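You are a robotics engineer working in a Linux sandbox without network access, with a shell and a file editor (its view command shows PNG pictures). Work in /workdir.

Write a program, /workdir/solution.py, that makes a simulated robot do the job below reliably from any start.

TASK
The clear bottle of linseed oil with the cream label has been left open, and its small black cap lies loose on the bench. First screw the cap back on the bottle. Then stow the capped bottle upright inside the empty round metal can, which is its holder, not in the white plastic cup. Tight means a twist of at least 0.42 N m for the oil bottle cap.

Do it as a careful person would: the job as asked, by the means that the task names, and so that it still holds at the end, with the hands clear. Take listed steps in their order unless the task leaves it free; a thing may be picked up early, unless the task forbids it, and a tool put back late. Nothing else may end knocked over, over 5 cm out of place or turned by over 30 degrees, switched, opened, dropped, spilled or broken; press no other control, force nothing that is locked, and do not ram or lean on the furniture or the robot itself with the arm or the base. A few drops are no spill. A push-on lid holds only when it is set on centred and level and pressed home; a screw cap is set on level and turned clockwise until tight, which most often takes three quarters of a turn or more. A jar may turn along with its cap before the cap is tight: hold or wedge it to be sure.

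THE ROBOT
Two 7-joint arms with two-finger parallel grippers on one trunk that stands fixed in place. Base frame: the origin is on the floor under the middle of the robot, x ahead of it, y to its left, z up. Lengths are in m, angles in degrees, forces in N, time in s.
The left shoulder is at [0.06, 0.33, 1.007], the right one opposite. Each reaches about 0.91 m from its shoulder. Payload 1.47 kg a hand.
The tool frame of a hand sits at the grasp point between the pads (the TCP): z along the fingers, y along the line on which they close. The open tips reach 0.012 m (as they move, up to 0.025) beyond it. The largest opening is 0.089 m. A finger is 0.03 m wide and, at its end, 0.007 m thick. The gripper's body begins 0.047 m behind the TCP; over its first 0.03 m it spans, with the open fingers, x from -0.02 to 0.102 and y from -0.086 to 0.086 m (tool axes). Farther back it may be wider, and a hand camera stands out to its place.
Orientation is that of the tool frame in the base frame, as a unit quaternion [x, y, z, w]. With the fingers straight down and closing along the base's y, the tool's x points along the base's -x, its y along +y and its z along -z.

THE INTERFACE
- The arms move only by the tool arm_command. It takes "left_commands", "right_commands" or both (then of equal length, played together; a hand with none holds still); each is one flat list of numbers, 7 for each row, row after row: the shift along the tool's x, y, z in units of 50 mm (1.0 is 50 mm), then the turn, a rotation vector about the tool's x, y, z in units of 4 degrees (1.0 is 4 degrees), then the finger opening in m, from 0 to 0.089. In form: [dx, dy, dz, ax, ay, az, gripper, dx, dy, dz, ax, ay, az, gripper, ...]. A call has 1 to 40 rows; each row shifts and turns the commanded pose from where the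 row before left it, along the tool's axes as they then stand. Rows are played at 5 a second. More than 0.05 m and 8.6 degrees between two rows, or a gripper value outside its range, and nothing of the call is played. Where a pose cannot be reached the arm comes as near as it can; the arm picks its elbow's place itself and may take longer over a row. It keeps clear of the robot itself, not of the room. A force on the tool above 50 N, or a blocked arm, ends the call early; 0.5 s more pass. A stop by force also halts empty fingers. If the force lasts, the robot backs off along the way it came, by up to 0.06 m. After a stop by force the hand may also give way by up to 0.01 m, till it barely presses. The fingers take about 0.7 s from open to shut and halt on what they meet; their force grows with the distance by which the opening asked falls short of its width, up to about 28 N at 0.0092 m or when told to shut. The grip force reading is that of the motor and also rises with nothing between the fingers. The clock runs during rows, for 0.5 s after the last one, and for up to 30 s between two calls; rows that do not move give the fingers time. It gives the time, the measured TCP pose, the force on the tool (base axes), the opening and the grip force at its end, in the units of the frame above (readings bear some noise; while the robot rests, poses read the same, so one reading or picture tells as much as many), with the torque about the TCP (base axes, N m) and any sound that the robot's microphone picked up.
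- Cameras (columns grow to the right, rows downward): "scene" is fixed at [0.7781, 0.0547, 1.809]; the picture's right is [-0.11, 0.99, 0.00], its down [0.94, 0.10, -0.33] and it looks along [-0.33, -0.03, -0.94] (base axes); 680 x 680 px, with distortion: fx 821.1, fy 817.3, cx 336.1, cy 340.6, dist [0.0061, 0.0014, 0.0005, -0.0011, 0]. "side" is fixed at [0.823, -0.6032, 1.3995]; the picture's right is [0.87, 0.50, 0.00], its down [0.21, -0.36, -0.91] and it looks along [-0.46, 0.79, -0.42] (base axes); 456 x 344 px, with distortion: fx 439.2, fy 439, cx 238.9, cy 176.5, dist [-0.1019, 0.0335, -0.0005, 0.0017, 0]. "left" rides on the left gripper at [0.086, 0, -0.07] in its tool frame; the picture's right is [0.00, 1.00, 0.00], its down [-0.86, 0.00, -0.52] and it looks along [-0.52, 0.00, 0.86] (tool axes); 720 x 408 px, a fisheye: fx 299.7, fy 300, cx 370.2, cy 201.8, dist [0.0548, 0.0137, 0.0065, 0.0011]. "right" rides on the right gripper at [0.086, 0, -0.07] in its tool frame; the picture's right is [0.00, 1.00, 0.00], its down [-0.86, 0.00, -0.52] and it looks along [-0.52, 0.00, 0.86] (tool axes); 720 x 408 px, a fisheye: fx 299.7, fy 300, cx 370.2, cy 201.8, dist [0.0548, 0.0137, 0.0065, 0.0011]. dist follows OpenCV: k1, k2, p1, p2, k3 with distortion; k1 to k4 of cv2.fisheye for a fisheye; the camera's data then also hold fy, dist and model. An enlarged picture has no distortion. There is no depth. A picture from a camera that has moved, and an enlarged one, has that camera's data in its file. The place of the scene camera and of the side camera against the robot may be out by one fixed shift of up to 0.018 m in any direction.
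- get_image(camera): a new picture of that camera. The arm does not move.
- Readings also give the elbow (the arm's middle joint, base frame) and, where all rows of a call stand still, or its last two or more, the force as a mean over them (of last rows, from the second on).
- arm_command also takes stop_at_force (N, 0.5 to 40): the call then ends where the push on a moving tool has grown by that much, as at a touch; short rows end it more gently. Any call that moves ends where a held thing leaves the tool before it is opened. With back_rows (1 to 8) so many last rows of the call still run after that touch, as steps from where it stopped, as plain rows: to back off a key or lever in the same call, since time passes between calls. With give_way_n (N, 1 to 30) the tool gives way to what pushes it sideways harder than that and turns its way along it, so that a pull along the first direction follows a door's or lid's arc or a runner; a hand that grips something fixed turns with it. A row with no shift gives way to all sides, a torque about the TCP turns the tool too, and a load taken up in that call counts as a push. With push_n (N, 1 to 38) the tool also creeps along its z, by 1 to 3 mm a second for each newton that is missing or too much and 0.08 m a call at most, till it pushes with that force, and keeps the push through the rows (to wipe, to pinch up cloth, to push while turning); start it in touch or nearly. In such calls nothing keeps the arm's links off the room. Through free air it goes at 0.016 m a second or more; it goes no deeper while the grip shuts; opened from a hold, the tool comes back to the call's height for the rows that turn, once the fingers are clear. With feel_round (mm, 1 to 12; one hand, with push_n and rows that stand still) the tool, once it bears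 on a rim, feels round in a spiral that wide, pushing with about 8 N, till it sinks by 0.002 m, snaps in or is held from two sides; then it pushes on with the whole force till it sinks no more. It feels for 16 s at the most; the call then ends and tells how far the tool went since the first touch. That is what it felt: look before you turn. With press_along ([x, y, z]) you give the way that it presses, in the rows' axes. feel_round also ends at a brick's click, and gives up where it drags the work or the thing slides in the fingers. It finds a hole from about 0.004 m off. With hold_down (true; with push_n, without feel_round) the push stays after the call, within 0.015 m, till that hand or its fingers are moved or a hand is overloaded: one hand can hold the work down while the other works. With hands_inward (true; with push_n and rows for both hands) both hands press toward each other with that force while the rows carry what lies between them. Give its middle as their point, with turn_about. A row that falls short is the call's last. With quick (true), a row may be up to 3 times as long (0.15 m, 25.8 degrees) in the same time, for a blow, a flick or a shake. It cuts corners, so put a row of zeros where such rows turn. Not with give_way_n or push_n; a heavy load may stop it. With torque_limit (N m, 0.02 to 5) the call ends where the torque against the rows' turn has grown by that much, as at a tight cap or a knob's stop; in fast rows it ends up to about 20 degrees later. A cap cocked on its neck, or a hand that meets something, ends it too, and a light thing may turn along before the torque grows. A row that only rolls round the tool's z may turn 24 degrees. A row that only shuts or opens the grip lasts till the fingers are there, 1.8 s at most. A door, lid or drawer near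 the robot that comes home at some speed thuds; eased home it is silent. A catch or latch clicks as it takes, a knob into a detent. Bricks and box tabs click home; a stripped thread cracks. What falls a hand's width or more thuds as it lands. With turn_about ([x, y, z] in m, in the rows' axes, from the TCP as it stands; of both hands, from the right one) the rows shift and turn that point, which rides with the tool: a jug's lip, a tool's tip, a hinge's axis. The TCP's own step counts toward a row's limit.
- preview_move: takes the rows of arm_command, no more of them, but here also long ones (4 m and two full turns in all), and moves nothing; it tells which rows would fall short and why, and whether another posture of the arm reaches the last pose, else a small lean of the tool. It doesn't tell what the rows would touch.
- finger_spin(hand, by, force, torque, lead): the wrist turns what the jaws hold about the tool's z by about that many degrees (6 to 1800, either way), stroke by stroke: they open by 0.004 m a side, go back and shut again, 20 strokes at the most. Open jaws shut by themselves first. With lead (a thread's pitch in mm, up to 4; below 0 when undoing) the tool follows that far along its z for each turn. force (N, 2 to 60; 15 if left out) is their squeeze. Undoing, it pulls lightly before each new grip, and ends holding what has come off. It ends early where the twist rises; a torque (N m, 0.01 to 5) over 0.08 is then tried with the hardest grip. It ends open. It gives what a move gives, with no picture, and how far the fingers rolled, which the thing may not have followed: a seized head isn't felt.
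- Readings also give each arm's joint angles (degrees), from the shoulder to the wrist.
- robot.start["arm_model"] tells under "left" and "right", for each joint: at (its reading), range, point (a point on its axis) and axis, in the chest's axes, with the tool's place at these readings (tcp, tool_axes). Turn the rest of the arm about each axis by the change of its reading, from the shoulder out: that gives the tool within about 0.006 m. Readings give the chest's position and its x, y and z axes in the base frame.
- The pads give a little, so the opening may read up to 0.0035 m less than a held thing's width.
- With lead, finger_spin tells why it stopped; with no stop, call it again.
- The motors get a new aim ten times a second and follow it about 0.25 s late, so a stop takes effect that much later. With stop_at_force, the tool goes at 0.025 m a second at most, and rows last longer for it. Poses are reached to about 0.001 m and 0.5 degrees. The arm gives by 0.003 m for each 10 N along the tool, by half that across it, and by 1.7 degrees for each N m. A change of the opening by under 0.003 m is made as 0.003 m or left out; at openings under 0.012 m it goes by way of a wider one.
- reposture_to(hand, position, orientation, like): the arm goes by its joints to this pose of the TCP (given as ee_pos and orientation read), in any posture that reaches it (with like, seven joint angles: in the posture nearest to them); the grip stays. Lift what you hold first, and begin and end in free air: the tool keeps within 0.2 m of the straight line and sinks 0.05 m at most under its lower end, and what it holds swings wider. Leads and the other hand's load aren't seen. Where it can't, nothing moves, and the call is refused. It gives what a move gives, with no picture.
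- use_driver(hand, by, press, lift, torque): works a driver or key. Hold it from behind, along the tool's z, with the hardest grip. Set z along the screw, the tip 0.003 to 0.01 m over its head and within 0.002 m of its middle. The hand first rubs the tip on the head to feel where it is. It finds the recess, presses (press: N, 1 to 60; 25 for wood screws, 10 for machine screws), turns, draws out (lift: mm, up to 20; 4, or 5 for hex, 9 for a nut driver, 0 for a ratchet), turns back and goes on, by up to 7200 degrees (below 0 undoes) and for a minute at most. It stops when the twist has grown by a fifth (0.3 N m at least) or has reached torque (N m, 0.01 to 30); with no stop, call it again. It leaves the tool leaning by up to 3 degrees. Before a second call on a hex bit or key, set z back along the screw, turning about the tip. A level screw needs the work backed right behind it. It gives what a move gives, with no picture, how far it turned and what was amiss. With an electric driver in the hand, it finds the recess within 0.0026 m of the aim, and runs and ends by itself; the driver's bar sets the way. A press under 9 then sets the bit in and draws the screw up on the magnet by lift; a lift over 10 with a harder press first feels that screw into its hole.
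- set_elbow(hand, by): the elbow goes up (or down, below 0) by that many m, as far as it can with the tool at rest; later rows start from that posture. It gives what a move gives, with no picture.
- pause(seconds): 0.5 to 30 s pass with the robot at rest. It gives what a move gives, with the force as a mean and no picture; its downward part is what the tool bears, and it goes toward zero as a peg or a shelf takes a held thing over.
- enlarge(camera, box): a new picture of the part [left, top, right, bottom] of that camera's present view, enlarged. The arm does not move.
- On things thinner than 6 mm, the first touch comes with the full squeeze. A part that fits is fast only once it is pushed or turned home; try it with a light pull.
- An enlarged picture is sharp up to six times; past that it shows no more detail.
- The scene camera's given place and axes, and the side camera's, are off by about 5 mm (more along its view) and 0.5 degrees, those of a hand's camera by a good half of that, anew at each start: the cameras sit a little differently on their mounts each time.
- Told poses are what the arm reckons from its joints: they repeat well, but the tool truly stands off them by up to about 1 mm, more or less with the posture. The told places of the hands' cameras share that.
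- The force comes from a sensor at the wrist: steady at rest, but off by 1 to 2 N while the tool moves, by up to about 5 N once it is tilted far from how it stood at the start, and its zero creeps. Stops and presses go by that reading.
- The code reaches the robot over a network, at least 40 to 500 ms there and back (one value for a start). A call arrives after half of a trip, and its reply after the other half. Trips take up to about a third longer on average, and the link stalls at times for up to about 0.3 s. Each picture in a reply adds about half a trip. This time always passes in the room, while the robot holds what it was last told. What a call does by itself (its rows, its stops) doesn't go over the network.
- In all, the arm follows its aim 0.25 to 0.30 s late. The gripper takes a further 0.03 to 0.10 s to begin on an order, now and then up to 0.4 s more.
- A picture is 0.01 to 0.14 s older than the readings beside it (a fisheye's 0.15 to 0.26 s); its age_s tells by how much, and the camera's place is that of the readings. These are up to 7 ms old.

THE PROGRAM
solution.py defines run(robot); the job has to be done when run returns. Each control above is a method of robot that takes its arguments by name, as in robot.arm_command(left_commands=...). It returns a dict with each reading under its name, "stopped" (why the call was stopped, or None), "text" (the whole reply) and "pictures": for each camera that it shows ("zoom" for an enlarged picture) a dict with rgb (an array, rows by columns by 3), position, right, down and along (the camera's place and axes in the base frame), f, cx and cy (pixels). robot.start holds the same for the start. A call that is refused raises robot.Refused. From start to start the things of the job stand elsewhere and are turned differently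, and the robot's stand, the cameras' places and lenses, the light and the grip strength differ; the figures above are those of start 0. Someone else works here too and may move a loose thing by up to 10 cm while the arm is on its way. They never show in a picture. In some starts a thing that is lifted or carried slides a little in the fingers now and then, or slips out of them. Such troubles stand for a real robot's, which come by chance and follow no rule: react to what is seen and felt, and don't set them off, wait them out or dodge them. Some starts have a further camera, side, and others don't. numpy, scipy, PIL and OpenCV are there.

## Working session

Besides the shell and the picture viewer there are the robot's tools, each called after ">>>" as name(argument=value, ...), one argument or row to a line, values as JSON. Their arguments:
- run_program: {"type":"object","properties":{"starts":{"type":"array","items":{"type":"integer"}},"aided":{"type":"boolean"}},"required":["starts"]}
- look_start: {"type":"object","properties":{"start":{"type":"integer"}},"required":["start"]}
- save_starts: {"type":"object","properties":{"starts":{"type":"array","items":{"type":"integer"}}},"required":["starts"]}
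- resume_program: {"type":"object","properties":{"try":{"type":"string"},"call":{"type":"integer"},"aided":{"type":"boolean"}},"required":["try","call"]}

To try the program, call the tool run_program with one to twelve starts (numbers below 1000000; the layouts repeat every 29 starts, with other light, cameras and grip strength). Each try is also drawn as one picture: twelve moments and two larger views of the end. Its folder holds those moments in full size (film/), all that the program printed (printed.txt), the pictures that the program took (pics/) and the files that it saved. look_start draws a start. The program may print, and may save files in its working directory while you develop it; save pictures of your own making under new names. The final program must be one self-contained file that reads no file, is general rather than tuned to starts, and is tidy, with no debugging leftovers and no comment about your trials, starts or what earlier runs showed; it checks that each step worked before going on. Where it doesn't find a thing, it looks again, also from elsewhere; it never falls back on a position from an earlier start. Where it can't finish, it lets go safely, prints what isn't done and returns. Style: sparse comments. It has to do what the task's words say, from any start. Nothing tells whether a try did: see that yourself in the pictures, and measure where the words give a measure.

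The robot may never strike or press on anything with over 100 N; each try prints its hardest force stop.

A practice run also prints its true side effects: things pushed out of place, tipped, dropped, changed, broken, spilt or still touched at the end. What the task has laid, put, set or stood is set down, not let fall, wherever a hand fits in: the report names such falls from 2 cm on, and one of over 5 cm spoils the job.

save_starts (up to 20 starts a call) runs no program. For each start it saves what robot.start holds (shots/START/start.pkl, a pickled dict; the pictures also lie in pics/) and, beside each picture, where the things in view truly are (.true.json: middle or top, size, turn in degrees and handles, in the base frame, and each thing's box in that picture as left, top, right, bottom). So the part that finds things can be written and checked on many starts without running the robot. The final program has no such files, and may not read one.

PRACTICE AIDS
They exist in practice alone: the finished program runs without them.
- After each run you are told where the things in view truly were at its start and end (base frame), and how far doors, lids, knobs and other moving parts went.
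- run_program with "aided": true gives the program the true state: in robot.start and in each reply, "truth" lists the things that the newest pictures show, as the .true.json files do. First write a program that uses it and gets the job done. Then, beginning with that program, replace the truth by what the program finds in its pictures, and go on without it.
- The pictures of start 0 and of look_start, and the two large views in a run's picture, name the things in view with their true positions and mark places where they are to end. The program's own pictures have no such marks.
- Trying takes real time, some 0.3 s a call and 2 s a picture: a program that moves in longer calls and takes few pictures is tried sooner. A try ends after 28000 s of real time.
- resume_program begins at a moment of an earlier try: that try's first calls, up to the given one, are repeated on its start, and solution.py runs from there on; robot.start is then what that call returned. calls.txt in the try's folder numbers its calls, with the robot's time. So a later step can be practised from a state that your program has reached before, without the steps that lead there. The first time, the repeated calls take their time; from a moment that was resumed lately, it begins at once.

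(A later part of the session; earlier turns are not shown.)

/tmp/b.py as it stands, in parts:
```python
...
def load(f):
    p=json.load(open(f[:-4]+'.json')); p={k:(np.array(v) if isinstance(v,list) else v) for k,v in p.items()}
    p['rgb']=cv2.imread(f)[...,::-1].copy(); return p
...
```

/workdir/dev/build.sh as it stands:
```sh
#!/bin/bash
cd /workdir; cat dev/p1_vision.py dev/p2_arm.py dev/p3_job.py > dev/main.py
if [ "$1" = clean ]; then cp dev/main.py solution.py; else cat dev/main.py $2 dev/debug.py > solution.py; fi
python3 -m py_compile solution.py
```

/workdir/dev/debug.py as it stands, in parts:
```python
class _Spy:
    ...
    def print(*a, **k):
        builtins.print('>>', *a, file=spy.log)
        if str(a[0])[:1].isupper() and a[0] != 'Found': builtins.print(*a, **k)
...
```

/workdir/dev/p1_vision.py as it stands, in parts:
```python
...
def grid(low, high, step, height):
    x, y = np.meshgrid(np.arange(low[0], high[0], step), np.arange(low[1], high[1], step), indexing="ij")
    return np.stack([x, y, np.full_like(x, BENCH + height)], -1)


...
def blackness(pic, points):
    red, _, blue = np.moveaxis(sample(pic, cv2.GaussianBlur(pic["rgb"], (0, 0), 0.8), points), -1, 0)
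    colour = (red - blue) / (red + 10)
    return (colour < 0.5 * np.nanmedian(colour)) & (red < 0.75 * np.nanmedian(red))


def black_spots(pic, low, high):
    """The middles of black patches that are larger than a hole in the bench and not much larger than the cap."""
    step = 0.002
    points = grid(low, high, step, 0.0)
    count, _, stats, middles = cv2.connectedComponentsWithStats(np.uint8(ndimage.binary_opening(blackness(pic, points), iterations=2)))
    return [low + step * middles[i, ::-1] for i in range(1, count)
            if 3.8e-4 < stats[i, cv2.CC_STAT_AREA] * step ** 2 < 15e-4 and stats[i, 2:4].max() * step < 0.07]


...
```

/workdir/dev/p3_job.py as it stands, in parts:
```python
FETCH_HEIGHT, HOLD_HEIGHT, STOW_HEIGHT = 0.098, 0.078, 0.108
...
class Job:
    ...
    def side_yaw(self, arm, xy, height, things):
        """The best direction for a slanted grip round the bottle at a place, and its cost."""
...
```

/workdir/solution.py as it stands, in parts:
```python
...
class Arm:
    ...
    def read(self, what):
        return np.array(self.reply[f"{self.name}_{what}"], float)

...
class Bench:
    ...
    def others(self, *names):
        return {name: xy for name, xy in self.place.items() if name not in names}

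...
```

```bash
cd /workdir; sed -n 1,290p dev/p3_job.py
```

```text
FETCH_HEIGHT, HOLD_HEIGHT, STOW_HEIGHT = 0.098, 0.078, 0.108
HOLD_PITCH = 9.0
LEAN = 30.0                 # how far past upright the hand leans before it tips a thing up
CAP_GRIP = 0.027            # TCP over the cap's lower edge; the fingertips end 3 mm above it
LYING_GRIP = 0.031          # TCP over the bench, round a thing that is to be tipped up
NECK_TOP, THREAD_TOP = 0.168, 0.159
WOUND_UP = 150.0            # turn of the left wrist that leaves it room for a long clockwise stroke
LEAST_TURN = 150.0          # a cap that binds sooner sits cocked
TIGHT, TWIST_AIM = 0.42, 0.6
ATTEMPTS = 16


def side_grip(xy, height, yaw, pitch=SLANT):
    """Where the TCP is when the fingers hold the standing bottle at that height."""
    return at(xy, height) - 0.005 * pointing(yaw, pitch)


class Job:
    def __init__(self, robot):
        self.robot = robot
        self.left, self.right = Arm(robot, "left"), Arm(robot, "right")
        self.bench = Bench(robot)
        self.place = self.bench.place
        self.lying, self.ruled_out, self.followed_up = {}, [], []
        self.cap_fell = self.cap_on = self.tight = self.set_down = False
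        self.turned, self.vain_searches = 0.0, 0

    def run(self):
        self.bench.align_scene_camera()
        done = any(self.attempt(self.work) for _ in range(ATTEMPTS) if self.vain_searches < 2)
        if not any(self.attempt(self.clear_hands) for _ in range(3)):
            print("Not done: the hands are not clear.")
        if done:
            print("Done: the cap is tight and the bottle stands in the can.")
        elif self.tight:
            print("Not done: the cap is tight, but the bottle is not known to stand in the can.")
        else:
            print("Not done: the cap is not tight, and the bottle is not in the can.")

    def attempt(self, action):
        try:
            action()
        except (Setback, self.robot.Refused) as why:
            print(f"Setback: {why}")
            return False
        return True

    def work(self):
        self.clear_hands()
        self.survey()
        if "bottle" in self.lying:
            self.stand_bottle_up()
        if not self.tight:
            self.hold_bottle(self.bring_bottle())
            if not self.cap_on:
                self.pick_cap()
                self.seat_cap()
            self.tighten()
        elif self.place["bottle"][1] > 0.2:
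            self.bring_bottle()
            self.left.park()
        self.stow()

    def clear_hands(self):
        """Put down whatever is held. Of two hands at work the left goes first, since it is the upper one."""
        for arm in sorted((self.left, self.right), key=lambda arm: arm.from_home() < 0.06):
            arm.rest()
            arm.aim_as_measured()
            self.cap_fell |= arm.load == "cap" and not arm.holds()
            if arm.load and arm.width > 0.01:
                if arm.load == "cap" and not self.cap_on:
                    self.take_back(arm)
                arm.lower(0.02, 0.003, 3)
                if arm.load == "bottle" and arm.height > (0.16 if arm.holds() else 0.21):
                    self.take_back(arm)
                    arm.lower(0.08, 0.003, 3)
            arm.park()

    def take_back(self, arm):
        if arm.height > 0.1:
            arm.move(at(arm.aim, max(arm.height + 0.02, HIGH)), step=0.01)
            arm.move(at(self.place[arm.load], arm.height), step=0.02)

    # Finding things

    def survey(self):
        bench = self.bench
        scene = bench.look("scene")
        bench.find_edge(scene)
        if "bottle" in self.place and not self.tight:
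            if bench.find(scene, COLLAR if self.cap_on else CAPPED, self.place["bottle"], 0.03):
                self.cap_on, self.cap_fell = not self.cap_on, True
        bench.shape["bottle"] = CAPPED if self.cap_on else COLLAR
        self.place.clear()
        self.lying.clear()
        self.ruled_out.clear()
        for name in ["can", "cup", "bottle"] + ["cap"] * (not self.cap_on):
            if not self.locate(name, scene) and not self.search(name) and name != "cup":
                self.vain_searches += 1
                raise Setback(f"the {name} is not to be seen")
        if bench.free is None or not self.lying:
            bench.map_clutter(scene)
        print("found", {name: xy.round(3).tolist() for name, xy in self.place.items()}, bench.edge, self.lying)

    def locate(self, name, pic):
        if self.bench.update(name, pic, None if pic["camera"] == "scene" else pic["position"], 0.2):
            return True
        return name == ("bottle" if self.cap_on else "cap") and self.find_fallen(name, pic)

    def look_down(self, arm, xy):
        """A picture from straight above a place."""
        arm.grip = OPEN
        arm.travel(at(xy, HIGH + 0.04), arm.bearing(xy), 40.0)
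        arm.rest()
        return self.bench.look(arm.name)

    def find_fallen(self, name, pic):
        """Look from above at whatever might be the cap on its side, alone or on the bottle."""
        bench = self.bench
        spots = [xy for xy in black_spots(pic, np.array([bench.edge + 0.004, -0.52]), (0.82, 0.45))
                 if bench.gap(at(xy, 0), self.place) > 0 and all(apart(xy, other) > 0.035 for other in self.ruled_out)]
        for xy in sorted(spots, key=lambda xy: apart(xy, (bench.edge + 0.1, 0.1)))[:3]:
            arm, other = (self.left, self.right) if xy[1] > 0 else (self.right, self.left)
            other.park()
            above = self.look_down(arm, xy)
            if not bench.update(name, above, xy, 0.06):
                lying = lying_cap(bench.enlarge(above, at(xy, 0), 0.06), xy, WIDTH[name] / 2)
                if lying is None:
                    self.ruled_out.append(xy)
                    continue
                xy, self.lying[name] = lying
                down_the_bottle = (CAPPED.top - CAP.top / 2 - FETCH_HEIGHT) * (name == "bottle")
                self.place[name] = xy - down_the_bottle * pointing(self.lying[name], 0)[:2]
            arm.park()
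            return True
        return False

    def search(self, name):
        """Look for a thing with the hands' cameras, from one place after another."""
        views = [(arm, (x, arm.side * y)) for x in (0.52, 0.7) for y in (0.08, 0.35) for arm in (self.left, self.right)]
        if name == "bottle" and self.tight:
            views.insert(0, (self.right, self.place["can"] - [0.05, 0]))
        for arm, xy in views:
            self.park_both()
            if self.locate(name, self.look_down(arm, xy)):
                break
        self.park_both()
        return name in self.place

    def park_both(self):
        self.left.park()
        self.right.park()

    def check(self, name, pic, limit):
        before = self.place[name]
        if not self.bench.update(name, pic, before, limit + 0.01) or apart(before, self.place[name]) > limit:
            raise Setback(f"the {name} is not where it was")

    def sight_bottle(self, arm, limit):
        """Look at the bottle; the size of its top also tells how far out the camera sits along its view."""
        shape, pic = self.bench.shape["bottle"], self.bench.look(arm.name)
        fit = self.bench.find(pic, shape, self.place["bottle"], limit + 0.01)
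        if fit is None or apart(fit.xy, self.place["bottle"]) > limit:
            raise Setback("the bottle is not where it was")
        top = place_by_size(pic, shape, fit)
        shift = (BENCH + shape.top - top[2]) / pic["along"][2]
        self.bench.mount[arm.name][2] += shift
        self.place["bottle"] = (top + shift * np.asarray(pic["along"]))[:2]

    def calibrate_left_camera(self):
        """Two looks at the neck from opposite sides tell how the camera sits on its mount."""
        shape, rows, sights = self.bench.shape["bottle"], [], []
        for turn in (WOUND_UP - 190, WOUND_UP):
            xy = self.place["bottle"]
            self.left.travel(at(xy, HIGH), self.left.bearing(xy) + turn, DOWN)
            self.left.rest()
            pic = self.bench.look("left")
            fit = self.bench.find(pic, shape, xy, 0.03)
            if fit is None:
                raise Setback("the bottle is not where it was")
            sights.append(place_by_size(pic, shape, fit) - (BENCH + shape.top) * UP)
            rows.append(np.c_[np.eye(3)[:, :2], -self.bench.camera_axes(pic)])
        answer = np.linalg.lstsq(np.vstack(rows), np.concatenate(sights), rcond=None)[0]
        mount = self.bench.mount["left"] + answer[2:]
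        print("mount", (mount * 1000).round(1), answer[:2])
        if np.linalg.norm(mount[:2]) > 0.012:
            raise Setback("the bottle has been moved")
        self.bench.mount["left"], self.place["bottle"] = mount, answer[:2]

    # Choosing grips and places

    def side_yaw(self, arm, xy, height, things):
        """The best direction for a slanted grip round the bottle at a place, and its cost."""
        offsets = np.arange(-50, 51, 5.0)
        yaws = arm.bearing(xy) + offsets
        grips = np.array([side_grip(xy, height, yaws) - back * pointing(yaws, SLANT) for back in (0, 0.05)])
        cost = self.bench.pose_cost(arm, grips, yaws, SLANT, things) + 100 * arm.stretch(grips + 0.125 * UP, yaws, SLANT)[0]
        best = np.argmin(cost.max(0) + 0.002 * np.abs(offsets))
        return yaws[best], cost[:, best].max()

    def top_yaw(self, arm, xy, things, heading=None):
        """The best turn of the hand for a grip from above, across a heading if there is one, and its cost."""
        yaws = arm.bearing(xy) + np.arange(-140, 141, 10.0)
        if heading is not None:
            yaws = near_angle(heading + np.array([0, 180]), arm.bearing(xy))
        cost = self.bench.pose_cost(arm, at(xy, CAP_GRIP), yaws, DOWN, things)
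        best = np.argmin(cost + 0.0005 * np.abs(yaws - 90) + (np.abs(yaws - arm.bearing(xy)) > 160))
        return yaws[best], cost[best]

    def work_place(self, things):
        """Where the right wrist hangs off the bench and the left hand can come from above: cost, place, yaw."""
        spots = [np.array([self.bench.edge + x, y]) for x in (0.075, 0.1) for y in np.arange(-0.15, 0.3, 0.015)]
        yaws = np.arange(-10, 31, 5.0)
        options = []
        for xy in [self.place["bottle"]] + spots:
            cost = self.bench.pose_cost(self.right, side_grip(xy, HOLD_HEIGHT, yaws, HOLD_PITCH), yaws, HOLD_PITCH, things)
            cost += 0.003 * np.abs(yaws - 15) + 100 * self.left.stretch(at(xy, HIGH + 0.015), 0, DOWN)[0]
            cost += max(0, xy[1] - 0.1) * 6 + max(0, self.bench.edge + 0.1 - xy[0])
            cost += 100 * max(0, self.bench.edge + 0.06 - xy[0])
            if xy is not self.place["bottle"]:
                cost += 0.2 + 0.5 * abs(xy[1] - 0.07) + self.bench.footing_cost(at(xy, 0), 0.03, things)
            if "cap" in things:
                cost += (max(0, 0.16 - apart(xy, self.place["cap"])) / 0.05) ** 2
            options.append((cost.min(), xy, yaws[cost.argmin()]))
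        return min(options, key=lambda option: option[0])

    def spot_beside_can(self):
        things = self.bench.others("bottle")
        spots = [at(self.place["can"], 0) + distance * way for distance in (0.11, 0.135) for way in circle(18)]
        spots = [spot for spot in spots if self.cap_on or apart(spot, self.place["cap"]) > 0.13]
        return min(spots, key=lambda spot: (
            self.bench.footing_cost(spot, 0.035, things) + self.side_yaw(self.right, spot, FETCH_HEIGHT, things)[1]
            + apart(spot, self.place["bottle"]) + 2 * max(0, self.bench.edge + 0.14 - spot[0])))

    def tipping_place(self, arm, name):
        """A free place before the arm, and a direction, in which the hand can tip a thing up."""
        things, (radius, length) = self.bench.others(name), BULK[name]
        nearest = 0.25 if name == "cap" else -0.15
        spots = grid((self.bench.edge + 0.08, nearest), (self.bench.edge + 0.3, 0.45), 0.02, LYING_GRIP)
        spots = spots.reshape(-1, 1, 3) * [1, arm.side, 1]
        yaws = np.arange(-90, 91, 10.0)
        cost = 0.002 * np.abs(yaws) + 0.3 * np.linalg.norm(spots[..., :2] - self.place[name], axis=-1)
        poses = ((0.02, 0.01, DOWN + LEAN), (0, 0.2, DOWN), (-0.02, length / 3, LEAN))
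        cost += np.max([self.bench.pose_cost(arm, spots + ahead * pointing(yaws, 0) + lift * UP, yaws, pitch, things)
                        for ahead, lift, pitch in poses], 0)
        cost += np.max([self.bench.footing_cost(spots + share * length * pointing(yaws, 0), radius, things)
                        for share in (-0.5, -0.1, 0.3)], 0)
        i, j = np.unravel_index(np.argmin(cost), cost.shape)
        print("tipping", cost[i, j], spots[i, 0], yaws[j])
        return spots[i, 0], yaws[j]

    # Moving things about

    def carry(self, arm, goal, yaw):
        """Take a held thing to a goal just over the bench, round whatever is in the way, or else over it."""
        start, things = arm.aim, self.bench.others(arm.load)
        middle = (start + goal) / 2
        vias = grid(middle - 0.2, middle + 0.201, 0.025, middle[2] - BENCH).reshape(-1, 3)
        ways = np.concatenate([np.linspace(start, vias, 12, axis=1), np.linspace(vias, goal, 12, axis=1)], 1)
        cost = np.maximum(self.bench.footing_cost(ways, BULK[arm.load][0] + 0.005, things),
                          self.bench.pose_cost(arm, ways, np.linspace(arm.yaw, yaw, 24), arm.pitch, things))
        length = np.linalg.norm(vias - start, axis=1) + np.linalg.norm(vias - goal, axis=1)
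        best = np.argmin(cost.max(1) + 2 * cost.mean(1) + 2 * length + 0.1 * np.linalg.norm(vias - middle, axis=1))
        over = cost[best].max() > max(1, cost[best, 0], cost[best, -1]) or "bottle" in self.lying
        print("carry", cost[best].max(), over, vias[best], goal, yaw)
        via, lift = (middle, 0.11 * UP) if over else (vias[best], 0.008 * UP)
        arm.move(arm.drawn_in(start + lift, arm.yaw, arm.pitch), step=0.01)
        arm.move(via + lift, (arm.yaw + yaw) / 2, step=0.015)
        arm.move(goal + lift, yaw, step=0.015)
        self.touch_down(arm, goal[2] - BENCH, 0.004 if over else 0.001)

    def touch_down(self, arm, height, step):
        if not arm.lower(height - 0.008, step, 3) or arm.height > height + 0.012:
            raise Setback(f"the {arm.load} did not come to rest on the bench")
        arm.check_grip()

    def reach_bottle(self, arm, yaw, height):
        """Bring the open fingers round the standing bottle, with a look at every stage."""
        arm.grip = OPEN
        arm.travel(at(self.place["bottle"], HIGH + 0.015) - 0.055 * pointing(yaw, 0), yaw, SLANT + 8)
        self.sight_bottle(arm, 0.03)
        arm.move(side_grip(self.place["bottle"], height, yaw) - 0.05 * pointing(yaw, SLANT), pitch=SLANT, step=0.025)
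        self.sight_bottle(arm, 0.012)
        arm.move(side_grip(self.place["bottle"], height, yaw), step=0.012)
        self.sight_bottle(arm, 0.007)

    def pick_bottle(self, arm, yaw, height):
        self.reach_bottle(arm, yaw, height)
```

```bash
cd /workdir; sed -n 290,540p dev/p3_job.py; cat dev/debug.py
```

```text
        self.reach_bottle(arm, yaw, height)
        scene = self.bench.look("scene")
        for name, xy in self.bench.others("bottle").items():
            fit = self.bench.find(scene, self.bench.shape[name], xy)
            if fit and all(apart(fit.xy, known) > 0.03 for known in [xy] + self.followed_up):
                self.followed_up.append(fit.xy)
                raise Setback(f"the {name} has been moved")
        arm.clasp("bottle")

    def move_bottle(self, arm, spot):
        things = self.bench.others("bottle")
        self.pick_bottle(arm, self.side_yaw(arm, self.place["bottle"], FETCH_HEIGHT, things)[0], FETCH_HEIGHT)
        yaw = self.side_yaw(arm, spot, FETCH_HEIGHT, things)[0]
        self.carry(arm, side_grip(spot, FETCH_HEIGHT, yaw), yaw)
        self.place["bottle"] = spot[:2]
        arm.withdraw()

    def pick_cap(self):
        arm = self.left
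        yaw = self.top_yaw(arm, self.place["cap"], self.bench.others("cap"))[0]
        arm.grip = 0.056
        arm.travel(at(self.place["cap"], HIGH), yaw, DOWN)
        self.check("cap", self.bench.look("left"), 0.025)
        arm.move(at(self.place["cap"], 0.07), step=0.025)
        arm.rest()
        self.check("cap", self.bench.look("left"), 0.012)
        arm.move(at(self.place["cap"], CAP_GRIP), step=0.005, stop_at_force=5)
        arm.clasp("cap")

    # Righting what has fallen

    def pick_lying(self, arm, name, yaw):
        arm.grip = WIDTH[name] + 0.03
        arm.travel(at(self.place[name], 0.05 + WIDTH[name]), yaw, DOWN)
        arm.move(at(self.place[name], LYING_GRIP), step=0.005, stop_at_force=5)
        arm.clasp(name)

    def tip_up(self, arm, name, ahead, over, height):
        """Grip a thing ahead of its middle and over it, and turn it by a quarter so that its far side comes up."""
        middle, forward = at(self.place[name], 0), pointing(arm.yaw, 0)
        start, end = ahead * forward + LYING_GRIP * UP, height * UP - over * forward
        arm.let_go()
        arm.move(middle + start + 0.007 * UP, pitch=DOWN + LEAN, step=0.01)
        arm.move(middle + start, step=0.003, stop_at_force=8)
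        arm.clasp(name)
        for turn in (10, 30, 60, 90):
            offset = start * np.cos(np.radians(turn)) + end * np.sin(np.radians(turn))
            arm.move(middle + offset + 0.008 * UP, pitch=DOWN + LEAN - turn, step=0.01)
        self.touch_down(arm, height, 0.001)
        arm.let_go()

    def turn_cap(self, half_height, half_length):
        self.tip_up(self.left, "cap", CAP_GRIP - half_length, LYING_GRIP - half_height, CAP_GRIP)

    def cap_is_open_upward(self):
        """Feel with a corner of the shut fingers whether the cap has its top up."""
        arm = self.left
        arm.let_go()
        above = at(self.place["cap"], 0.055) - 0.007 * pointing(arm.yaw, 0)
        arm.move(above, pitch=45.0, step=0.01)
        arm.set_grip(0.0)
        touched = arm.lower(0.037, 0.001, 2.5)
        print("probe", touched, arm.height)
        arm.move(above, step=0.01)
        arm.set_grip(WIDTH["cap"] + 0.018)
        return not touched

    def set_cap_aside(self):
        """Lay the cap in a free place on the left, with its open side down."""
        arm, heading = self.left, self.lying.get("cap")
        cost, without = (self.top_yaw(arm, self.place["cap"], things, heading)[1]
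                         for things in ({"bottle": self.place["bottle"]}, {}))
        if cost - without > 0.5:
            self.move_bottle(self.right, self.spot_beside_can())
            self.right.park()
        spot, yaw = self.tipping_place(arm, "cap")
        if heading is None:
            self.pick_cap()
        else:
            self.cap_fell = True
            self.pick_lying(arm, "cap", self.top_yaw(arm, self.place["cap"], self.bench.others("cap"), heading)[0])
        self.carry(arm, at(spot, arm.height), yaw)
        self.place["cap"] = spot[:2]
        if self.lying.pop("cap", None) is not None:
            self.turn_cap(CAP.radius, CAP.top / 2)
        if self.cap_fell and self.cap_is_open_upward():
            self.turn_cap(CAP.top / 2, CAP.radius)
            self.turn_cap(CAP.radius, CAP.top / 2)
            if self.cap_is_open_upward():
                raise Setback("the cap did not turn over")
        self.cap_fell = False
        arm.park()

    def stand_bottle_up(self):
        xy = self.place["bottle"]
        arm = self.left if xy[1] > 0.05 else self.right
        yaw, shifts = near_angle(self.lying["bottle"], arm.bearing(xy)), np.arange(-0.06, 0.011, 0.01)
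        grips = at(xy, LYING_GRIP) + shifts[:, None] * pointing(yaw, 0)
        best = np.argmin(self.bench.pose_cost(arm, grips, yaw, DOWN, self.bench.others("bottle")) + 5 * np.abs(shifts + 0.02))
        self.place["bottle"] = grips[best, :2]
        self.pick_lying(arm, "bottle", yaw)
        spot, yaw = self.tipping_place(arm, "bottle")
        self.carry(arm, spot + shifts[best] * pointing(yaw, 0), yaw)
        self.place["bottle"] = spot[:2]
        self.tip_up(arm, "bottle", 0.0, 0.0, FETCH_HEIGHT)
        del self.lying["bottle"]
        arm.park()

    # The steps of the job

    def bring_bottle(self):
        """Stand the open bottle where both hands can work on it; tells the direction to hold it from."""
        if not self.cap_on:
            cost = self.work_place(self.bench.others("bottle"))[0]
            in_the_way = cost > max(0.9, 0.1 + self.work_place(self.bench.others("bottle", "cap"))[0])
            if in_the_way or self.cap_fell or self.lying:
                self.set_cap_aside()
        things = self.bench.others("bottle")
        cost, spot, hold_yaw = self.work_place(things)
        print("work", round(cost, 2), spot, hold_yaw)
        if cost > 1.4:
            raise Setback("there is no room to work on the bottle")
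        if spot is not self.place["bottle"]:
            self.move_bottle(min((self.left, self.right), key=lambda arm: (
                self.side_yaw(arm, self.place["bottle"], FETCH_HEIGHT, things)[1] - 0.2 * arm.side)), spot)
            self.right.park()
        return hold_yaw

    def hold_bottle(self, yaw):
        self.calibrate_left_camera()
        xy = self.place["bottle"]
        self.left.travel(at((xy[0] - 0.05, xy[1] + 0.25), HIGH + 0.015), 100, DOWN)
        self.reach_bottle(self.right, yaw, STOW_HEIGHT)
        if apart(xy, self.place["bottle"]) > 0.012:
            raise Setback("the bottle has been moved")
        self.bench.mount["right"] += HAND_CAMERA.T @ self.right.axes.T @ [*(xy - self.place["bottle"]), 0]
        print("right mount", (self.bench.mount["right"] * 1000).round(1))
        self.place["bottle"] = xy
        self.right.move(side_grip(xy, HOLD_HEIGHT, yaw, HOLD_PITCH), pitch=HOLD_PITCH, step=0.004, stop_at_force=8)
        self.right.clasp("bottle")

    def seat_cap(self):
        arm = self.left
        arm.move(arm.drawn_in(at(arm.aim, HIGH), arm.yaw, DOWN), step=0.03)
        arm.move(at(self.place["bottle"], HIGH), arm.bearing(self.place["bottle"]) + WOUND_UP, step=0.03)
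        arm.rest()
        arm.check_grip()
        pic = self.bench.look("left")
        print("cap depth", held_cap_depth(pic, arm.position))
        if abs(held_cap_depth(pic, arm.position) - CAP_GRIP) > 0.0045:
            raise Setback("the cap has slid in the fingers")
        self.check("bottle", pic, 0.01)
        arm.move(at(self.place["bottle"], NECK_TOP + CAP_GRIP + 0.013), step=0.01)
        if not arm.lower(THREAD_TOP + CAP_GRIP - 0.012, 0.0012, 4):
            raise Setback("the cap did not meet the neck")
        for _ in range(3):
            lower_edge = arm.height - held_cap_depth(self.bench.look("left"), arm.position)
            print("edge", lower_edge, arm.height - CAP_GRIP)
            if arm.holds() and lower_edge < (THREAD_TOP + NECK_TOP) / 2:
                break
            arm.play([[0] * 6] * 10, push_n=8, feel_round=5)
        else:
            self.cap_fell = True
            raise Setback("the cap does not go over the neck")
        self.cap_on, self.turned = True, 0.0
        self.bench.shape["bottle"] = CAPPED
        del self.place["cap"]

    def grip_cap_on_neck(self):
        arm, xy = self.left, self.place["bottle"]
        arm.withdraw()
        arm.grip = WIDTH["cap"] + 0.018
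        arm.travel(at(xy, NECK_TOP + CAP_GRIP + 0.015), arm.bearing(xy) + WOUND_UP, DOWN)
        arm.move(at(xy, THREAD_TOP + CAP_GRIP - 0.002), step=0.004, stop_at_force=5)
        arm.clasp("cap")

    def twist(self):
        """Both wrists feel the twist between the cap and the bottle."""
        return (self.left.reply["left_moment"][2] - self.left.reply["right_moment"][2]) / 2

    def screw_stroke(self):
        """Run the cap down as far as the wrist goes, then draw it up in small steps; tells the twist that it bears."""
        arm = self.left
        arm.rest()
        zero = self.twist()
        arm.play([[0, 0, 0, 0, 0, 1.5]] * int((arm.joints[6] + 135) / 6), push_n=5, torque_limit=0.25)
        for _ in range(10):
            arm.play([[0, 0, 0, 0, 0, 0.75], [0] * 6])
            print("twist", round(self.twist() - zero, 2))
            if self.twist() - zero > TWIST_AIM:
                break
        arm.aim_as_measured()
        return self.twist() - zero

    def tighten(self):
        arm = self.left
        for stroke in range(5):
            if stroke or not arm.holds() or abs(arm.height - THREAD_TOP - CAP_GRIP) > 0.0035:
                self.grip_cap_on_neck()
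            yaw = arm.yaw
            bound = self.screw_stroke() > TIGHT + 0.06
            self.turned += yaw - arm.yaw
            print("turned", self.turned)
            if bound and (self.turned > LEAST_TURN or stroke > 1):
                break
            if bound:
                arm.play([[0, 0, 0, 0, 0, -1.5]] * int((yaw - arm.yaw) / 6 + 1), push_n=2)
                self.turned = 0.0
        else:
            raise Setback("the cap did not come tight")
        print("edge", arm.height - held_cap_depth(self.bench.look("left"), arm.position), arm.height - CAP_GRIP)
        self.tight = True
        arm.park()
        self.right.withdraw()

    def stow(self):
        arm, bench = self.right, self.bench
        if apart(self.place["bottle"], self.place["can"]) > 0.18:
            self.move_bottle(arm, self.spot_beside_can())
        inside = apart(self.place["bottle"], self.place["can"]) < 0.035
        if inside and self.set_down:
            return
        self.set_down = False
        yaw, cost = self.side_yaw(arm, self.place["can"], STOW_HEIGHT, bench.others("bottle", "can"))
        print("can yaw", yaw, cost)
        arm.grip = OPEN
        arm.travel(at(self.place["can"], HIGH + 0.015) - 0.055 * pointing(yaw, 0), yaw, SLANT + 8)
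        self.check("can", bench.look("right"), 0.03)
        pick_yaw = yaw if inside else self.side_yaw(arm, self.place["bottle"], STOW_HEIGHT, bench.others("bottle"))[0]
        self.pick_bottle(arm, pick_yaw, STOW_HEIGHT)
        goal, lift = side_grip(self.place["can"], STOW_HEIGHT, yaw), (0.015 if inside else 0.12) * UP
        arm.move(arm.aim + lift, step=0.02)
        arm.check_grip()
        arm.move(goal + lift, yaw, step=0.02)
        if not arm.lower(STOW_HEIGHT - 0.006, 0.004, 3) or arm.height > STOW_HEIGHT + 0.04:
            raise Setback("the bottle did not reach the can's floor")
        print("lowered", arm.position[2] - goal[2])
        self.set_down, self.place["bottle"] = True, self.place["can"]
        arm.withdraw()
        pic = bench.look("right")
        self.check("bottle", pic, 0.02)
        self.check("can", pic, 0.02)


def run(robot):
    Job(robot).run()


class _Spy:
    def __init__(s, robot):
        s._r = robot; s.start = robot.start; s.Refused = robot.Refused; s.n = 0; s.log = open('log.txt', 'w'); s.seen = {}
        for c in ('scene', 'left', 'right'):
            if c not in s.start.setdefault('pictures', {}): s.start['pictures'][c] = robot.get_image(camera=c)['pictures'][c]
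    def __getattr__(s, name):
        f = getattr(s._r, name)
        def g(**kw):
            import sys
            fr = sys._getframe(1); who = []
            while fr and fr.f_code.co_name not in ('run', 'work', 'attempt'): who.append(fr.f_code.co_name); fr = fr.f_back
            s.n += 1
            o = f(**kw)
            h = kw.get('hand') or ('left' if 'left_commands' in kw else 'right' if 'right_commands' in kw else None)
            line = f"{s.n} {'<'.join(w for w in who if w not in ('play', 'head_for'))} {kw.get('camera', '')}"
            if h and 't' in o:
                line += f" t{o['t']} {h[0]} {o[h + '_ee_pos']} F{o[h + '_ft_force']} w{o[h + '_gripper_width']} g{o[h + '_grasp_force']} q{[round(a) for a in o[h + '_joint angles']]}"
            if 't' in o:
                line += ' ' + ' | '.join(l for l in o['text'].split('\n') if not l.startswith(('left_', 'right_', 'chest', 't:', 'left joints', 'right joints')))
            for t in o.get('truth', []):
                k = t['name'].split()[-1]
                v = (t['centre'], t.get('tilt'))
                if k in ('bottle', 'cap', 'can', 'cup') and s.seen.get(k) != v:
                    s.seen[k] = v; line += f' #{k}{v[0]}^{v[1]}'
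            s.log.write(line.replace(', ', ',') + '\n'); s.log.flush()
            return o
        return g


_run = run
def run(robot):
    global print
    import builtins
    spy = _Spy(robot)
    def print(*a, **k):
        builtins.print('>>', *a, file=spy.log)
        if str(a[0])[:1].isupper() and a[0] != 'Found': builtins.print(*a, **k)
    find = Bench.find
    def logged(self, pic, shape, near=None, radius=0.13):
        r = find(self, pic, shape, near, radius)
        spy.log.write(f"   find {pic['camera']} r{shape.radius} h{shape.top:.3f} -> {r and (r.xy.round(4).tolist(), np.round(r[1:], 3).tolist())}\n")
        return r
    Bench.find = logged
    _run(spy)
```

```bash
cd /workdir; ls runs | tail -3; ls runs/038*; for f in runs/038*/*/log.txt runs/038*/log.txt; do [ -f $f ] && { echo $f; grep -E '^>> (twist|turned|edge|cap depth|lowered|Setback|work)' $f | tr '\n' ';' | cut -c1-600; echo; }; done
```

```text
038_start249
038_start97
038_start99
runs/038_start117:
calls.txt
film
film.png
log.txt
pics
printed.txt
solution.py

runs/038_start119:
calls.txt
film
film.png
log.txt
pics
printed.txt
solution.py

runs/038_start121:
calls.txt
film
film.png
log.txt
pics
printed.txt
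solution.py

runs/038_start13:
calls.txt
film
film.png
log.txt
pics
printed.txt
solution.py

runs/038_start134:
calls.txt
film
film.png
log.txt
pics
printed.txt
solution.py

runs/038_start212:
calls.txt
film
film.png
log.txt
pics
printed.txt
solution.py

runs/038_start237:
calls.txt
film
film.png
log.txt
pics
printed.txt
solution.py

runs/038_start240:
calls.txt
film
film.png
log.txt
pics
printed.txt
solution.py

runs/038_start246:
calls.txt
film
film.png
log.txt
pics
printed.txt
solution.py

runs/038_start249:
calls.txt
film
film.png
log.txt
pics
printed.txt
solution.py

runs/038_start97:
calls.txt
film
film.png
log.txt
pics
printed.txt
solution.py

runs/038_start99:
calls.txt
film
film.png
log.txt
pics
printed.txt
solution.py
runs/038_start117/log.txt
>> work 0.37 [0.551 0.105] 10.0;>> cap depth 0.0256000000000001;>> edge 0.1675999999999998 0.1663999999999999;>> edge 0.15869999999999992 0.15730000000000002;>> twist 0.38;>> twist 0.49;>> twist 0.62;>> turned 260.40739494512854;>> edge 0.1554999999999998 0.1542999999999999;>> lowered 0.005230047501302293;

runs/038_start119/log.txt
>> work 0.21 [0.528 0.045] 15.0;>> cap depth 0.026200000000000095;>> edge 0.16720000000000002 0.1666000000000001;>> edge 0.15769999999999995 0.15710000000000005;>> twist 0.39;>> twist 0.51;>> twist 0.61;>> turned 260.8013493176075;>> edge 0.1551999999999998 0.1543999999999999;>> lowered 0.004230047501302292;

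runs/038_start121/log.txt
>> work 0.22 [0.528 0.03 ] 15.0;>> cap depth 0.02880000000000008;>> edge 0.16639999999999988 0.16799999999999995;>> edge 0.1569 0.1587000000000001;>> twist 0.43;>> twist 0.54;>> twist 0.62;>> turned 261.0117295561097;>> edge 0.15359999999999988 0.15579999999999997;>> lowered 0.00443004750130227;

runs/038_start13/log.txt
>> work 0.21 [0.572 0.045] 15.0;>> cap depth 0.026400000000000094;>> edge 0.16809999999999992 0.1675;>> edge 0.15819999999999984 0.15799999999999995;>> twist 0.44;>> twist 0.55;>> twist 0.64;>> turned 260.5268137196284;>> edge 0.15499999999999994 0.15520000000000003;>> lowered 0.007030047501302206;

runs/038_start134/log.txt
>> work 0.55 [0.499 0.075] 0.0;>> cap depth 0.026400000000000094;>> edge 0.16809999999999994 0.16730000000000003;>> edge 0.15869999999999984 0.15809999999999994;>> twist 0.33;>> twist 0.51;>> twist 0.57;>> twist 0.66;>> turned 263.37691696743224;>> edge 0.1555999999999999 0.1554;>> Setback: stopped in row 5 (right hand): the held thing left the tool; the commanded pose is now the measured one;>> Setback: stopped in row 5 (right hand): the held thing left the tool; the commanded pose is now the measured one;>> Setback: stopped in row 5 (right hand): the held thing left the tool; the commanded p

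runs/038_start212/log.txt
>> work 0.21 [0.524 0.045] 15.0;>> cap depth 0.025800000000000097;>> edge 0.1684999999999999 0.1677;>> edge 0.15929999999999983 0.15809999999999994;>> twist 0.37;>> twist 0.43;>> twist 0.53;>> twist 0.64;>> turned 262.55251900449275;>> edge 0.1570999999999999 0.1555;>> lowered 0.014930047501302335;

runs/038_start237/log.txt
>> work 0.21 [0.524 0.045] 15.0;>> cap depth 0.02720000000000009;>> edge 0.16729999999999995 0.16710000000000005;>> edge 0.15799999999999986 0.15779999999999997;>> twist 0.38;>> twist 0.46;>> twist 0.57;>> twist 0.64;>> turned 262.87658524624885;>> edge 0.15619999999999992 0.15520000000000003;>> lowered 0.004330047501302281;

runs/038_start240/log.txt
>> work 0.2 [0.524 0.075] 15.0;>> cap depth 0.026400000000000094;>> edge 0.16699999999999998 0.16700000000000007;>> edge 0.1581999999999999 0.1576;>> twist 0.4;>> twist 0.52;>> twist 0.57;>> twist 0.7;>> turned 263.26230262247685;>> edge 0.15599999999999997 0.15480000000000008;>> lowered 0.003730047501302236;

runs/038_start246/log.txt
>> work 0.24 [ 0.524 -0.015] 15.0;>> cap depth 0.02680000000000009;>> edge 0.16769999999999996 0.16710000000000005;>> edge 0.15799999999999992 0.1574;>> twist 0.4;>> twist 0.49;>> twist 0.59;>> twist 0.68;>> turned 263.602599609575;>> edge 0.1547 0.1545000000000001;>> lowered 0.014030047501302212;

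runs/038_start249/log.txt
>> work 0.21 [0.568 0.045] 15.0;>> cap depth 0.026600000000000092;>> edge 0.1669 0.1667000000000001;>> edge 0.15749999999999992 0.15730000000000002;>> twist 0.42;>> twist 0.52;>> twist 0.64;>> turned 260.77721464651324;>> edge 0.15479999999999985 0.15399999999999994;>> lowered 0.006830047501302228;

runs/038_start97/log.txt
>> work 0.2 [0.528 0.075] 15.0;>> cap depth 0.027400000000000087;>> edge 0.1571999999999999 0.1576;>> twist 0.37;>> twist 0.47;>> twist 0.58;>> twist 0.67;>> turned 263.15173407481336;>> edge 0.155 0.1546000000000001;>> lowered 0.00443004750130227;

runs/038_start99/log.txt
>> work 0.2 [0.52  0.075] 15.0;>> cap depth 0.026200000000000095;>> edge 0.1687999999999999 0.1676;>> edge 0.15899999999999984 0.15819999999999992;>> twist 0.37;>> twist 0.49;>> twist 0.56;>> twist 0.69;>> turned 263.6271444449335;>> edge 0.15589999999999993 0.15530000000000002;>> lowered 0.00443004750130227;
```

```bash
cd /workdir; python3 - <<'E'
import glob, json, collections
z=collections.defaultdict(set)
for f in glob.glob('shots/*/pics/*scene*.true.json'):
    d=json.load(open(f))
    d=d if isinstance(d,list) else d.get('things',d)
    for t in d:
        z[t['name']].add((round(t.get('centre',t.get('top',[0,0,0]))[2],3), tuple(t.get('size',[]))))
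for k,v in z.items(): print(k, sorted(v)[:6], len(v))
E
```

```text
linseed oil bottle [(0.964, (0.06, 0.06, 0.168))] 1
quench can [(0.925, (0.09, 0.09, 0.09))] 1
oil bottle cap [(0.888, (0.034, 0.034, 0.016))] 1
mixing cup [(0.918, (0.076, 0.074, 0.075))] 1
vice screw bar [(0.926, ())] 1
vice jaw [(0.95, ())] 1
cordless drill [(0.991, (0.186, 0.075, 0.222))] 1
```

```bash
cd /workdir; python3 - <<'E'
import re
p1=open('dev/p1_vision.py').read()
p3=open('dev/p3_job.py').read()
p1=re.sub(r'^ *print\("lying".*\n','',p1,flags=re.M)
for k in ("found","mount","tipping","carry","probe","work","right mount","cap depth","edge","twist","turned","can yaw","lowered"):
    p3,n=re.subn(r'^ *print\("%s",.*\n'%k,'',p3,flags=re.M); print(k,n)
p3=p3.replace('''yaw, cost = self.side_yaw(arm, self.place["can"], STOW_HEIGHT, bench.others("bottle", "can"))''','''yaw = self.side_yaw(arm, self.place["can"], STOW_HEIGHT, bench.others("bottle", "can"))[0]''')
open('dev/p1_vision.py','w').write(p1); open('dev/p3_job.py','w').write(p3)
E
dev/build.sh clean; grep -n 'print(' solution.py; grep -n '#' solution.py; python3 -m pyflakes solution.py 2>&1 | head; awk 'length>130' solution.py; wc solution.py; grep -c '"""' solution.py
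```

```text
found 1
mount 1
tipping 1
carry 1
probe 1
work 1
right mount 1
cap depth 1
edge 2
twist 1
turned 1
can yaw 1
lowered 1
574:            print("Not done: the hands are not clear.")
576:            print("Done: the cap is tight and the bottle stands in the can.")
578:            print("Not done: the cap is tight, but the bottle is not known to stand in the can.")
580:            print("Not done: the cap is not tight, and the bottle is not in the can.")
586:            print(f"Setback: {why}")
16:# An upright round outline: outer radius, upper and lower edge over the bench, inner radius
17:# of a ring, and the share of blue to take from red so that it stands out from the wood.
216:# The open hand as balls (x, y, z, radius) in the tool frame. The last eight cover the wrist at any roll.
223:# A hand camera's right, down and along as columns, in the tool frame.
416:# Radius and height of each thing as an obstacle.
545:LEAN = 30.0                 # how far past upright the hand leans before it tips a thing up
546:CAP_GRIP = 0.027            # TCP over the cap's lower edge; the fingertips end 3 mm above it
547:LYING_GRIP = 0.031          # TCP over the bench, round a thing that is to be tipped up
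549:WOUND_UP = 150.0            # turn of the left wrist that leaves it room for a long clockwise stroke
550:LEAST_TURN = 150.0          # a cap that binds sooner sits cocked
626:    # Finding things
730:    # Choosing grips and places
791:    # Moving things about
855:    # Righting what has fallen
933:    # The steps of the job
python3.13: No module named pyflakes
    count, _, stats, middles = cv2.connectedComponentsWithStats(np.uint8(ndimage.binary_opening(blackness(pic, points), iterations=2)))
 1061  5884 51291 solution.py
47
```

```bash
cd /workdir; python3 - <<'E'
p1=open('dev/p1_vision.py').read()
old='''    step = 0.002
    points = grid(low, high, step, 0.0)
    count, _, stats, middles = cv2.connectedComponentsWithStats(np.uint8(ndimage.binary_opening(blackness(pic, points), iterations=2)))
'''
new='''    step = 0.002
    black = ndimage.binary_opening(blackness(pic, grid(low, high, step, 0.0)), iterations=2)
    count, _, stats, middles = cv2.connectedComponentsWithStats(np.uint8(black))
'''
assert old in p1
open('dev/p1_vision.py','w').write(p1.replace(old,new))
p3=open('dev/p3_job.py').read()
old="        except (Setback, self.robot.Refused) as why:\n"
assert old in p3
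p3=p3.replace(old,"        except (Setback, self.robot.Refused, ValueError, LookupError, cv2.error) as why:\n")
open('dev/p3_job.py','w').write(p3)
E
dev/build.sh clean
python3 - <<'E'
import ast, collections, re
src=open('/workdir/solution.py').read()
t=ast.parse(src)
words=collections.Counter(re.findall(r'[A-Za-z_]\w*',src))
for n in ast.walk(t):
    if isinstance(n,(ast.FunctionDef,ast.ClassDef)) and words[n.name]<2: print('unused def',n.name)
for n in t.body:
    if isinstance(n,ast.Assign):
        for x in ast.walk(n.targets[0]):
            if isinstance(x,ast.Name) and words[x.id]<2: print('unused const',x.id)
for f in ast.walk(t):
    if isinstance(f,ast.FunctionDef):
        st={x.id for x in ast.walk(f) if isinstance(x,ast.Name) and isinstance(x.ctx,ast.Store)}|{a.arg for a in f.args.args}
        ld={x.id for x in ast.walk(f) if isinstance(x,ast.Name) and isinstance(x.ctx,ast.Load)}
        if st-ld-{'_','self'}: print(f.name, st-ld-{'_','self'})
attrs=collections.defaultdict(set)
for x in ast.walk(t):
    if isinstance(x,ast.Attribute): attrs[x.attr].add(type(x.ctx).__name__)
print([a for a,c in attrs.items() if c=={'Store'}])
E
grep -n -i -E 'truth|open\(|trial|debug|start [0-9]' solution.py
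```

```text
[]
142:    trials = np.stack(np.meshgrid(shifts, shifts, np.arange(-0.09, 0.091, 0.015)), -1).reshape(-1, 3)
143:    votes = np.tanh(edges / 0.25)[rows, half + np.rint(trials @ model.T / step).astype(int)]
144:    best = trials[np.argmax(votes.sum(1))]
```

>>> run_program(
  starts=[300,301,302,303,304,305],
)

```text
start 300: the program ran to its end; ended at 207 s after 138 calls; force stops 0; side effects: none; picture: runs/039_start300/film.png
truly, at the start (base frame, m): linseed oil bottle middle [0.717, 0.189, 0.964], turned -54.0 degrees; quench can middle [0.582, -0.247, 0.925], turned -46.0 degrees; vice screw bar middle [0.358, 0.67, 0.926], turned to 0.0 degrees (shut 0.0, open 200.0); vice jaw middle [0.433, 0.67, 0.95], slid to -0.0 (shut 0.0, open 0.08); mixing cup middle [0.63, 0.0, 0.918], turned 180.0 degrees
truly, at the end (base frame, m): linseed oil bottle middle [0.583, -0.248, 0.968], turned -129.0 degrees; quench can middle [0.582, -0.247, 0.925], turned -46.0 degrees; oil bottle cap middle [0.583, -0.248, 1.048], turned -124.0 degrees; cordless drill middle [0.722, -0.446, 0.991], turned -120.0 degrees; vice jaw middle [0.433, 0.67, 0.95], slid to -0.0 (shut 0.0, open 0.08); vice screw bar middle [0.358, 0.67, 0.926], turned to 0.0 degrees (shut 0.0, open 200.0)
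truly, parts that move: vice screw bar turns from 0 (shut) to 200 (open) degrees: 0 at the start, 0 to 0 on the way, 0 at the end; vice jaw slides from 0 (shut) to 80 (open) mm: -0 at the start, -0 to -0 on the way, -0 at the end; left side bench drawer slides from 0 (shut) to 385 (open) mm: 0 at the start, 0 to 0 on the way, 0 at the end
Done: the cap is tight and the bottle stands in the can.

start 301: the program ran to its end; ended at 205 s after 134 calls; force stops 0; side effects: none; picture: runs/039_start301/film.png
truly, at the start (base frame, m): linseed oil bottle middle [0.595, 0.048, 0.964], turned 73.0 degrees; quench can middle [0.507, -0.448, 0.925], turned 36.0 degrees; oil bottle cap middle [0.55, 0.15, 0.888], turned 180.0 degrees; mixing cup middle [0.63, -0.1, 0.918], turned 180.0 degrees
truly, at the end (base frame, m): linseed oil bottle middle [0.507, -0.449, 0.968], turned -60.0 degrees; quench can middle [0.507, -0.448, 0.925], turned 36.0 degrees; oil bottle cap middle [0.507, -0.449, 1.048], turned 177.0 degrees; vice jaw middle [0.433, 0.57, 0.95], slid to -0.0 (shut 0.0, open 0.08); vice screw bar middle [0.358, 0.57, 0.926], turned to 0.0 degrees (shut 0.0, open 200.0); cordless drill middle [0.722, -0.546, 0.991], turned -120.0 degrees; mixing cup middle [0.63, -0.1, 0.918], turned 180.0 degrees
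truly, parts that move: vice jaw slides from 0 (shut) to 80 (open) mm: -0 at the start, -0 to -0 on the way, -0 at the end; vice screw bar turns from 0 (shut) to 200 (open) degrees: 0 at the start, 0 to 0 on the way, 0 at the end; left side bench drawer slides from 0 (shut) to 385 (open) mm: 0 at the start, 0 to 0 on the way, 0 at the end; right side bench drawer slides from 0 (shut) to 385 (open) mm: 0 at the start, 0 to 0 on the way, 0 at the end
Done: the cap is tight and the bottle stands in the can.

start 302: the program ran to its end; ended at 205 s after 133 calls; force stops 0; side effects: none; picture: runs/039_start302/film.png
truly, at the start (base frame, m): linseed oil bottle middle [0.694, 0.097, 0.964], turned -52.0 degrees; quench can middle [0.54, -0.21, 0.925], turned -136.0 degrees; oil bottle cap middle [0.55, 0.25, 0.888], turned 180.0 degrees; mixing cup middle [0.63, 0.0, 0.918], turned 180.0 degrees
truly, at the end (base frame, m): linseed oil bottle middle [0.541, -0.208, 0.968], turned 177.0 degrees; quench can middle [0.54, -0.21, 0.925], turned -136.0 degrees; oil bottle cap middle [0.541, -0.208, 1.048], turned -144.0 degrees; cordless drill middle [0.722, -0.446, 0.991], turned -120.0 degrees; vice jaw middle [0.433, 0.67, 0.95], slid to -0.0 (shut 0.0, open 0.08); vice screw bar middle [0.358, 0.67, 0.926], turned to 0.0 degrees (shut 0.0, open 200.0)
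truly, parts that move: vice jaw slides from 0 (shut) to 80 (open) mm: -0 at the start, -0 to -0 on the way, -0 at the end; vice screw bar turns from 0 (shut) to 200 (open) degrees: 0 at the start, 0 to 0 on the way, 0 at the end
Done: the cap is tight and the bottle stands in the can.

start 303: the program ran to its end; ended at 213 s after 168 calls; force stops 0; side effects: none; picture: runs/039_start303/film.png
truly, at the start (base frame, m): linseed oil bottle middle [0.743, 0.102, 0.964], turned 68.0 degrees; quench can middle [0.599, -0.411, 0.925], turned -15.0 degrees; vice jaw middle [0.483, 0.62, 0.95], slid to -0.0 (shut 0.0, open 0.08); vice screw bar middle [0.408, 0.62, 0.926], turned to 0.0 degrees (shut 0.0, open 200.0)
truly, at the end (base frame, m): linseed oil bottle middle [0.6, -0.413, 0.968], turned 42.0 degrees; quench can middle [0.599, -0.411, 0.925], turned -15.0 degrees; oil bottle cap middle [0.6, -0.413, 1.048], turned -51.0 degrees; vice jaw middle [0.483, 0.62, 0.95], slid to -0.0 (shut 0.0, open 0.08); vice screw bar middle [0.408, 0.62, 0.926], turned to 0.0 degrees (shut 0.0, open 200.0); cordless drill middle [0.772, -0.496, 0.991], turned -120.0 degrees
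truly, parts that move: vice jaw slides from 0 (shut) to 80 (open) mm: -0 at the start, -0 to -0 on the way, -0 at the end; vice screw bar turns from 0 (shut) to 200 (open) degrees: 0 at the start, 0 to 0 on the way, 0 at the end; left side bench drawer slides from 0 (shut) to 385 (open) mm: 0 at the start, 0 to 0 on the way, 0 at the end
Setback: stopped in row 5 (right hand): the held thing left the tool; the commanded pose is now the measured one
Done: the cap is tight and the bottle stands in the can.

start 304: the program ran to its end; ended at 231 s after 128 calls; force stops 0; side effects: none; picture: runs/039_start304/film.png
truly, at the start (base frame, m): linseed oil bottle middle [0.602, 0.008, 0.964], turned 115.0 degrees; quench can middle [0.516, -0.316, 0.925], turned 4.0 degrees; oil bottle cap middle [0.55, 0.15, 0.888], turned -180.0 degrees; mixing cup middle [0.63, -0.1, 0.918], turned -180.0 degrees
truly, at the end (base frame, m): linseed oil bottle middle [0.519, -0.314, 0.968], turned -20.0 degrees; quench can middle [0.516, -0.316, 0.925], turned 4.0 degrees; oil bottle cap middle [0.519, -0.314, 1.048], turned 173.0 degrees; vice jaw middle [0.433, 0.57, 0.95], slid to -0.0 (shut 0.0, open 0.08); vice screw bar middle [0.358, 0.57, 0.926], turned to 0.0 degrees (shut 0.0, open 200.0); cordless drill middle [0.722, -0.546, 0.991], turned -120.0 degrees; mixing cup middle [0.63, -0.1, 0.918], turned -180.0 degrees
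truly, parts that move: vice jaw slides from 0 (shut) to 80 (open) mm: -0 at the start, -0 to -0 on the way, -0 at the end; vice screw bar turns from 0 (shut) to 200 (open) degrees: 0 at the start, 0 to 0 on the way, 0 at the end
Done: the cap is tight and the bottle stands in the can.

start 305: the program ran to its end; ended at 319 s after 233 calls; force stops 0; side effects: oil bottle is still touched; oil bottle/cap is still touched; picture: runs/039_start305/film.png
truly, at the start (base frame, m): linseed oil bottle middle [0.627, 0.017, 0.964], turned 44.0 degrees; quench can middle [0.489, -0.343, 0.925], turned 7.0 degrees; oil bottle cap middle [0.55, 0.15, 0.888], turned 180.0 degrees; mixing cup middle [0.63, -0.1, 0.918], turned 180.0 degrees
truly, at the end (base frame, m): linseed oil bottle middle [0.522, -0.015, 0.964], turned 34.0 degrees; quench can middle [0.489, -0.343, 0.925], turned 7.0 degrees; oil bottle cap middle [0.523, 0.008, 1.169], turned -116.0 degrees; mixing cup middle [0.63, -0.1, 0.918], turned 180.0 degrees; rubber mallet middle [0.91, -0.1, 0.909], turned -90.0 degrees
truly, parts that move: vice jaw slides from 0 (shut) to 80 (open) mm: -0 at the start, -0 to -0 on the way, -0 at the end; vice screw bar turns from 0 (shut) to 200 (open) degrees: 0 at the start, 0 to 0 on the way, 0 at the end; left side bench drawer slides from 0 (shut) to 385 (open) mm: 0 at the start, 0 to 0 on the way, 0 at the end
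Setback: the cap has slid in the fingers
Setback: the cap has slid in the fingers
Setback: the cap has slid in the fingers
Setback: the left hand fell short of its aim
Setback: the left hand fell short of its aim
Setback: the left hand fell short of its aim
Setback: the left hand fell short of its aim
Setback: the left hand fell short of its aim
Setback: the left hand fell short of its aim
Setback: the left hand fell short of its aim
Setback: the left hand fell short of its aim
Setback: the left hand fell short of its aim
Setback: the left hand fell short of its aim
Setback: the left hand fell short of its aim
Setback: the left hand fell short of its aim
Setback: the left hand fell short of its aim
Setback: the left hand fell short of its aim
Setback: the left hand fell short of its aim
Setback: the left hand fell short of its aim
Not done: the hands are not clear.
Not done: the cap is not tight, and the bottle is not in the can.
```

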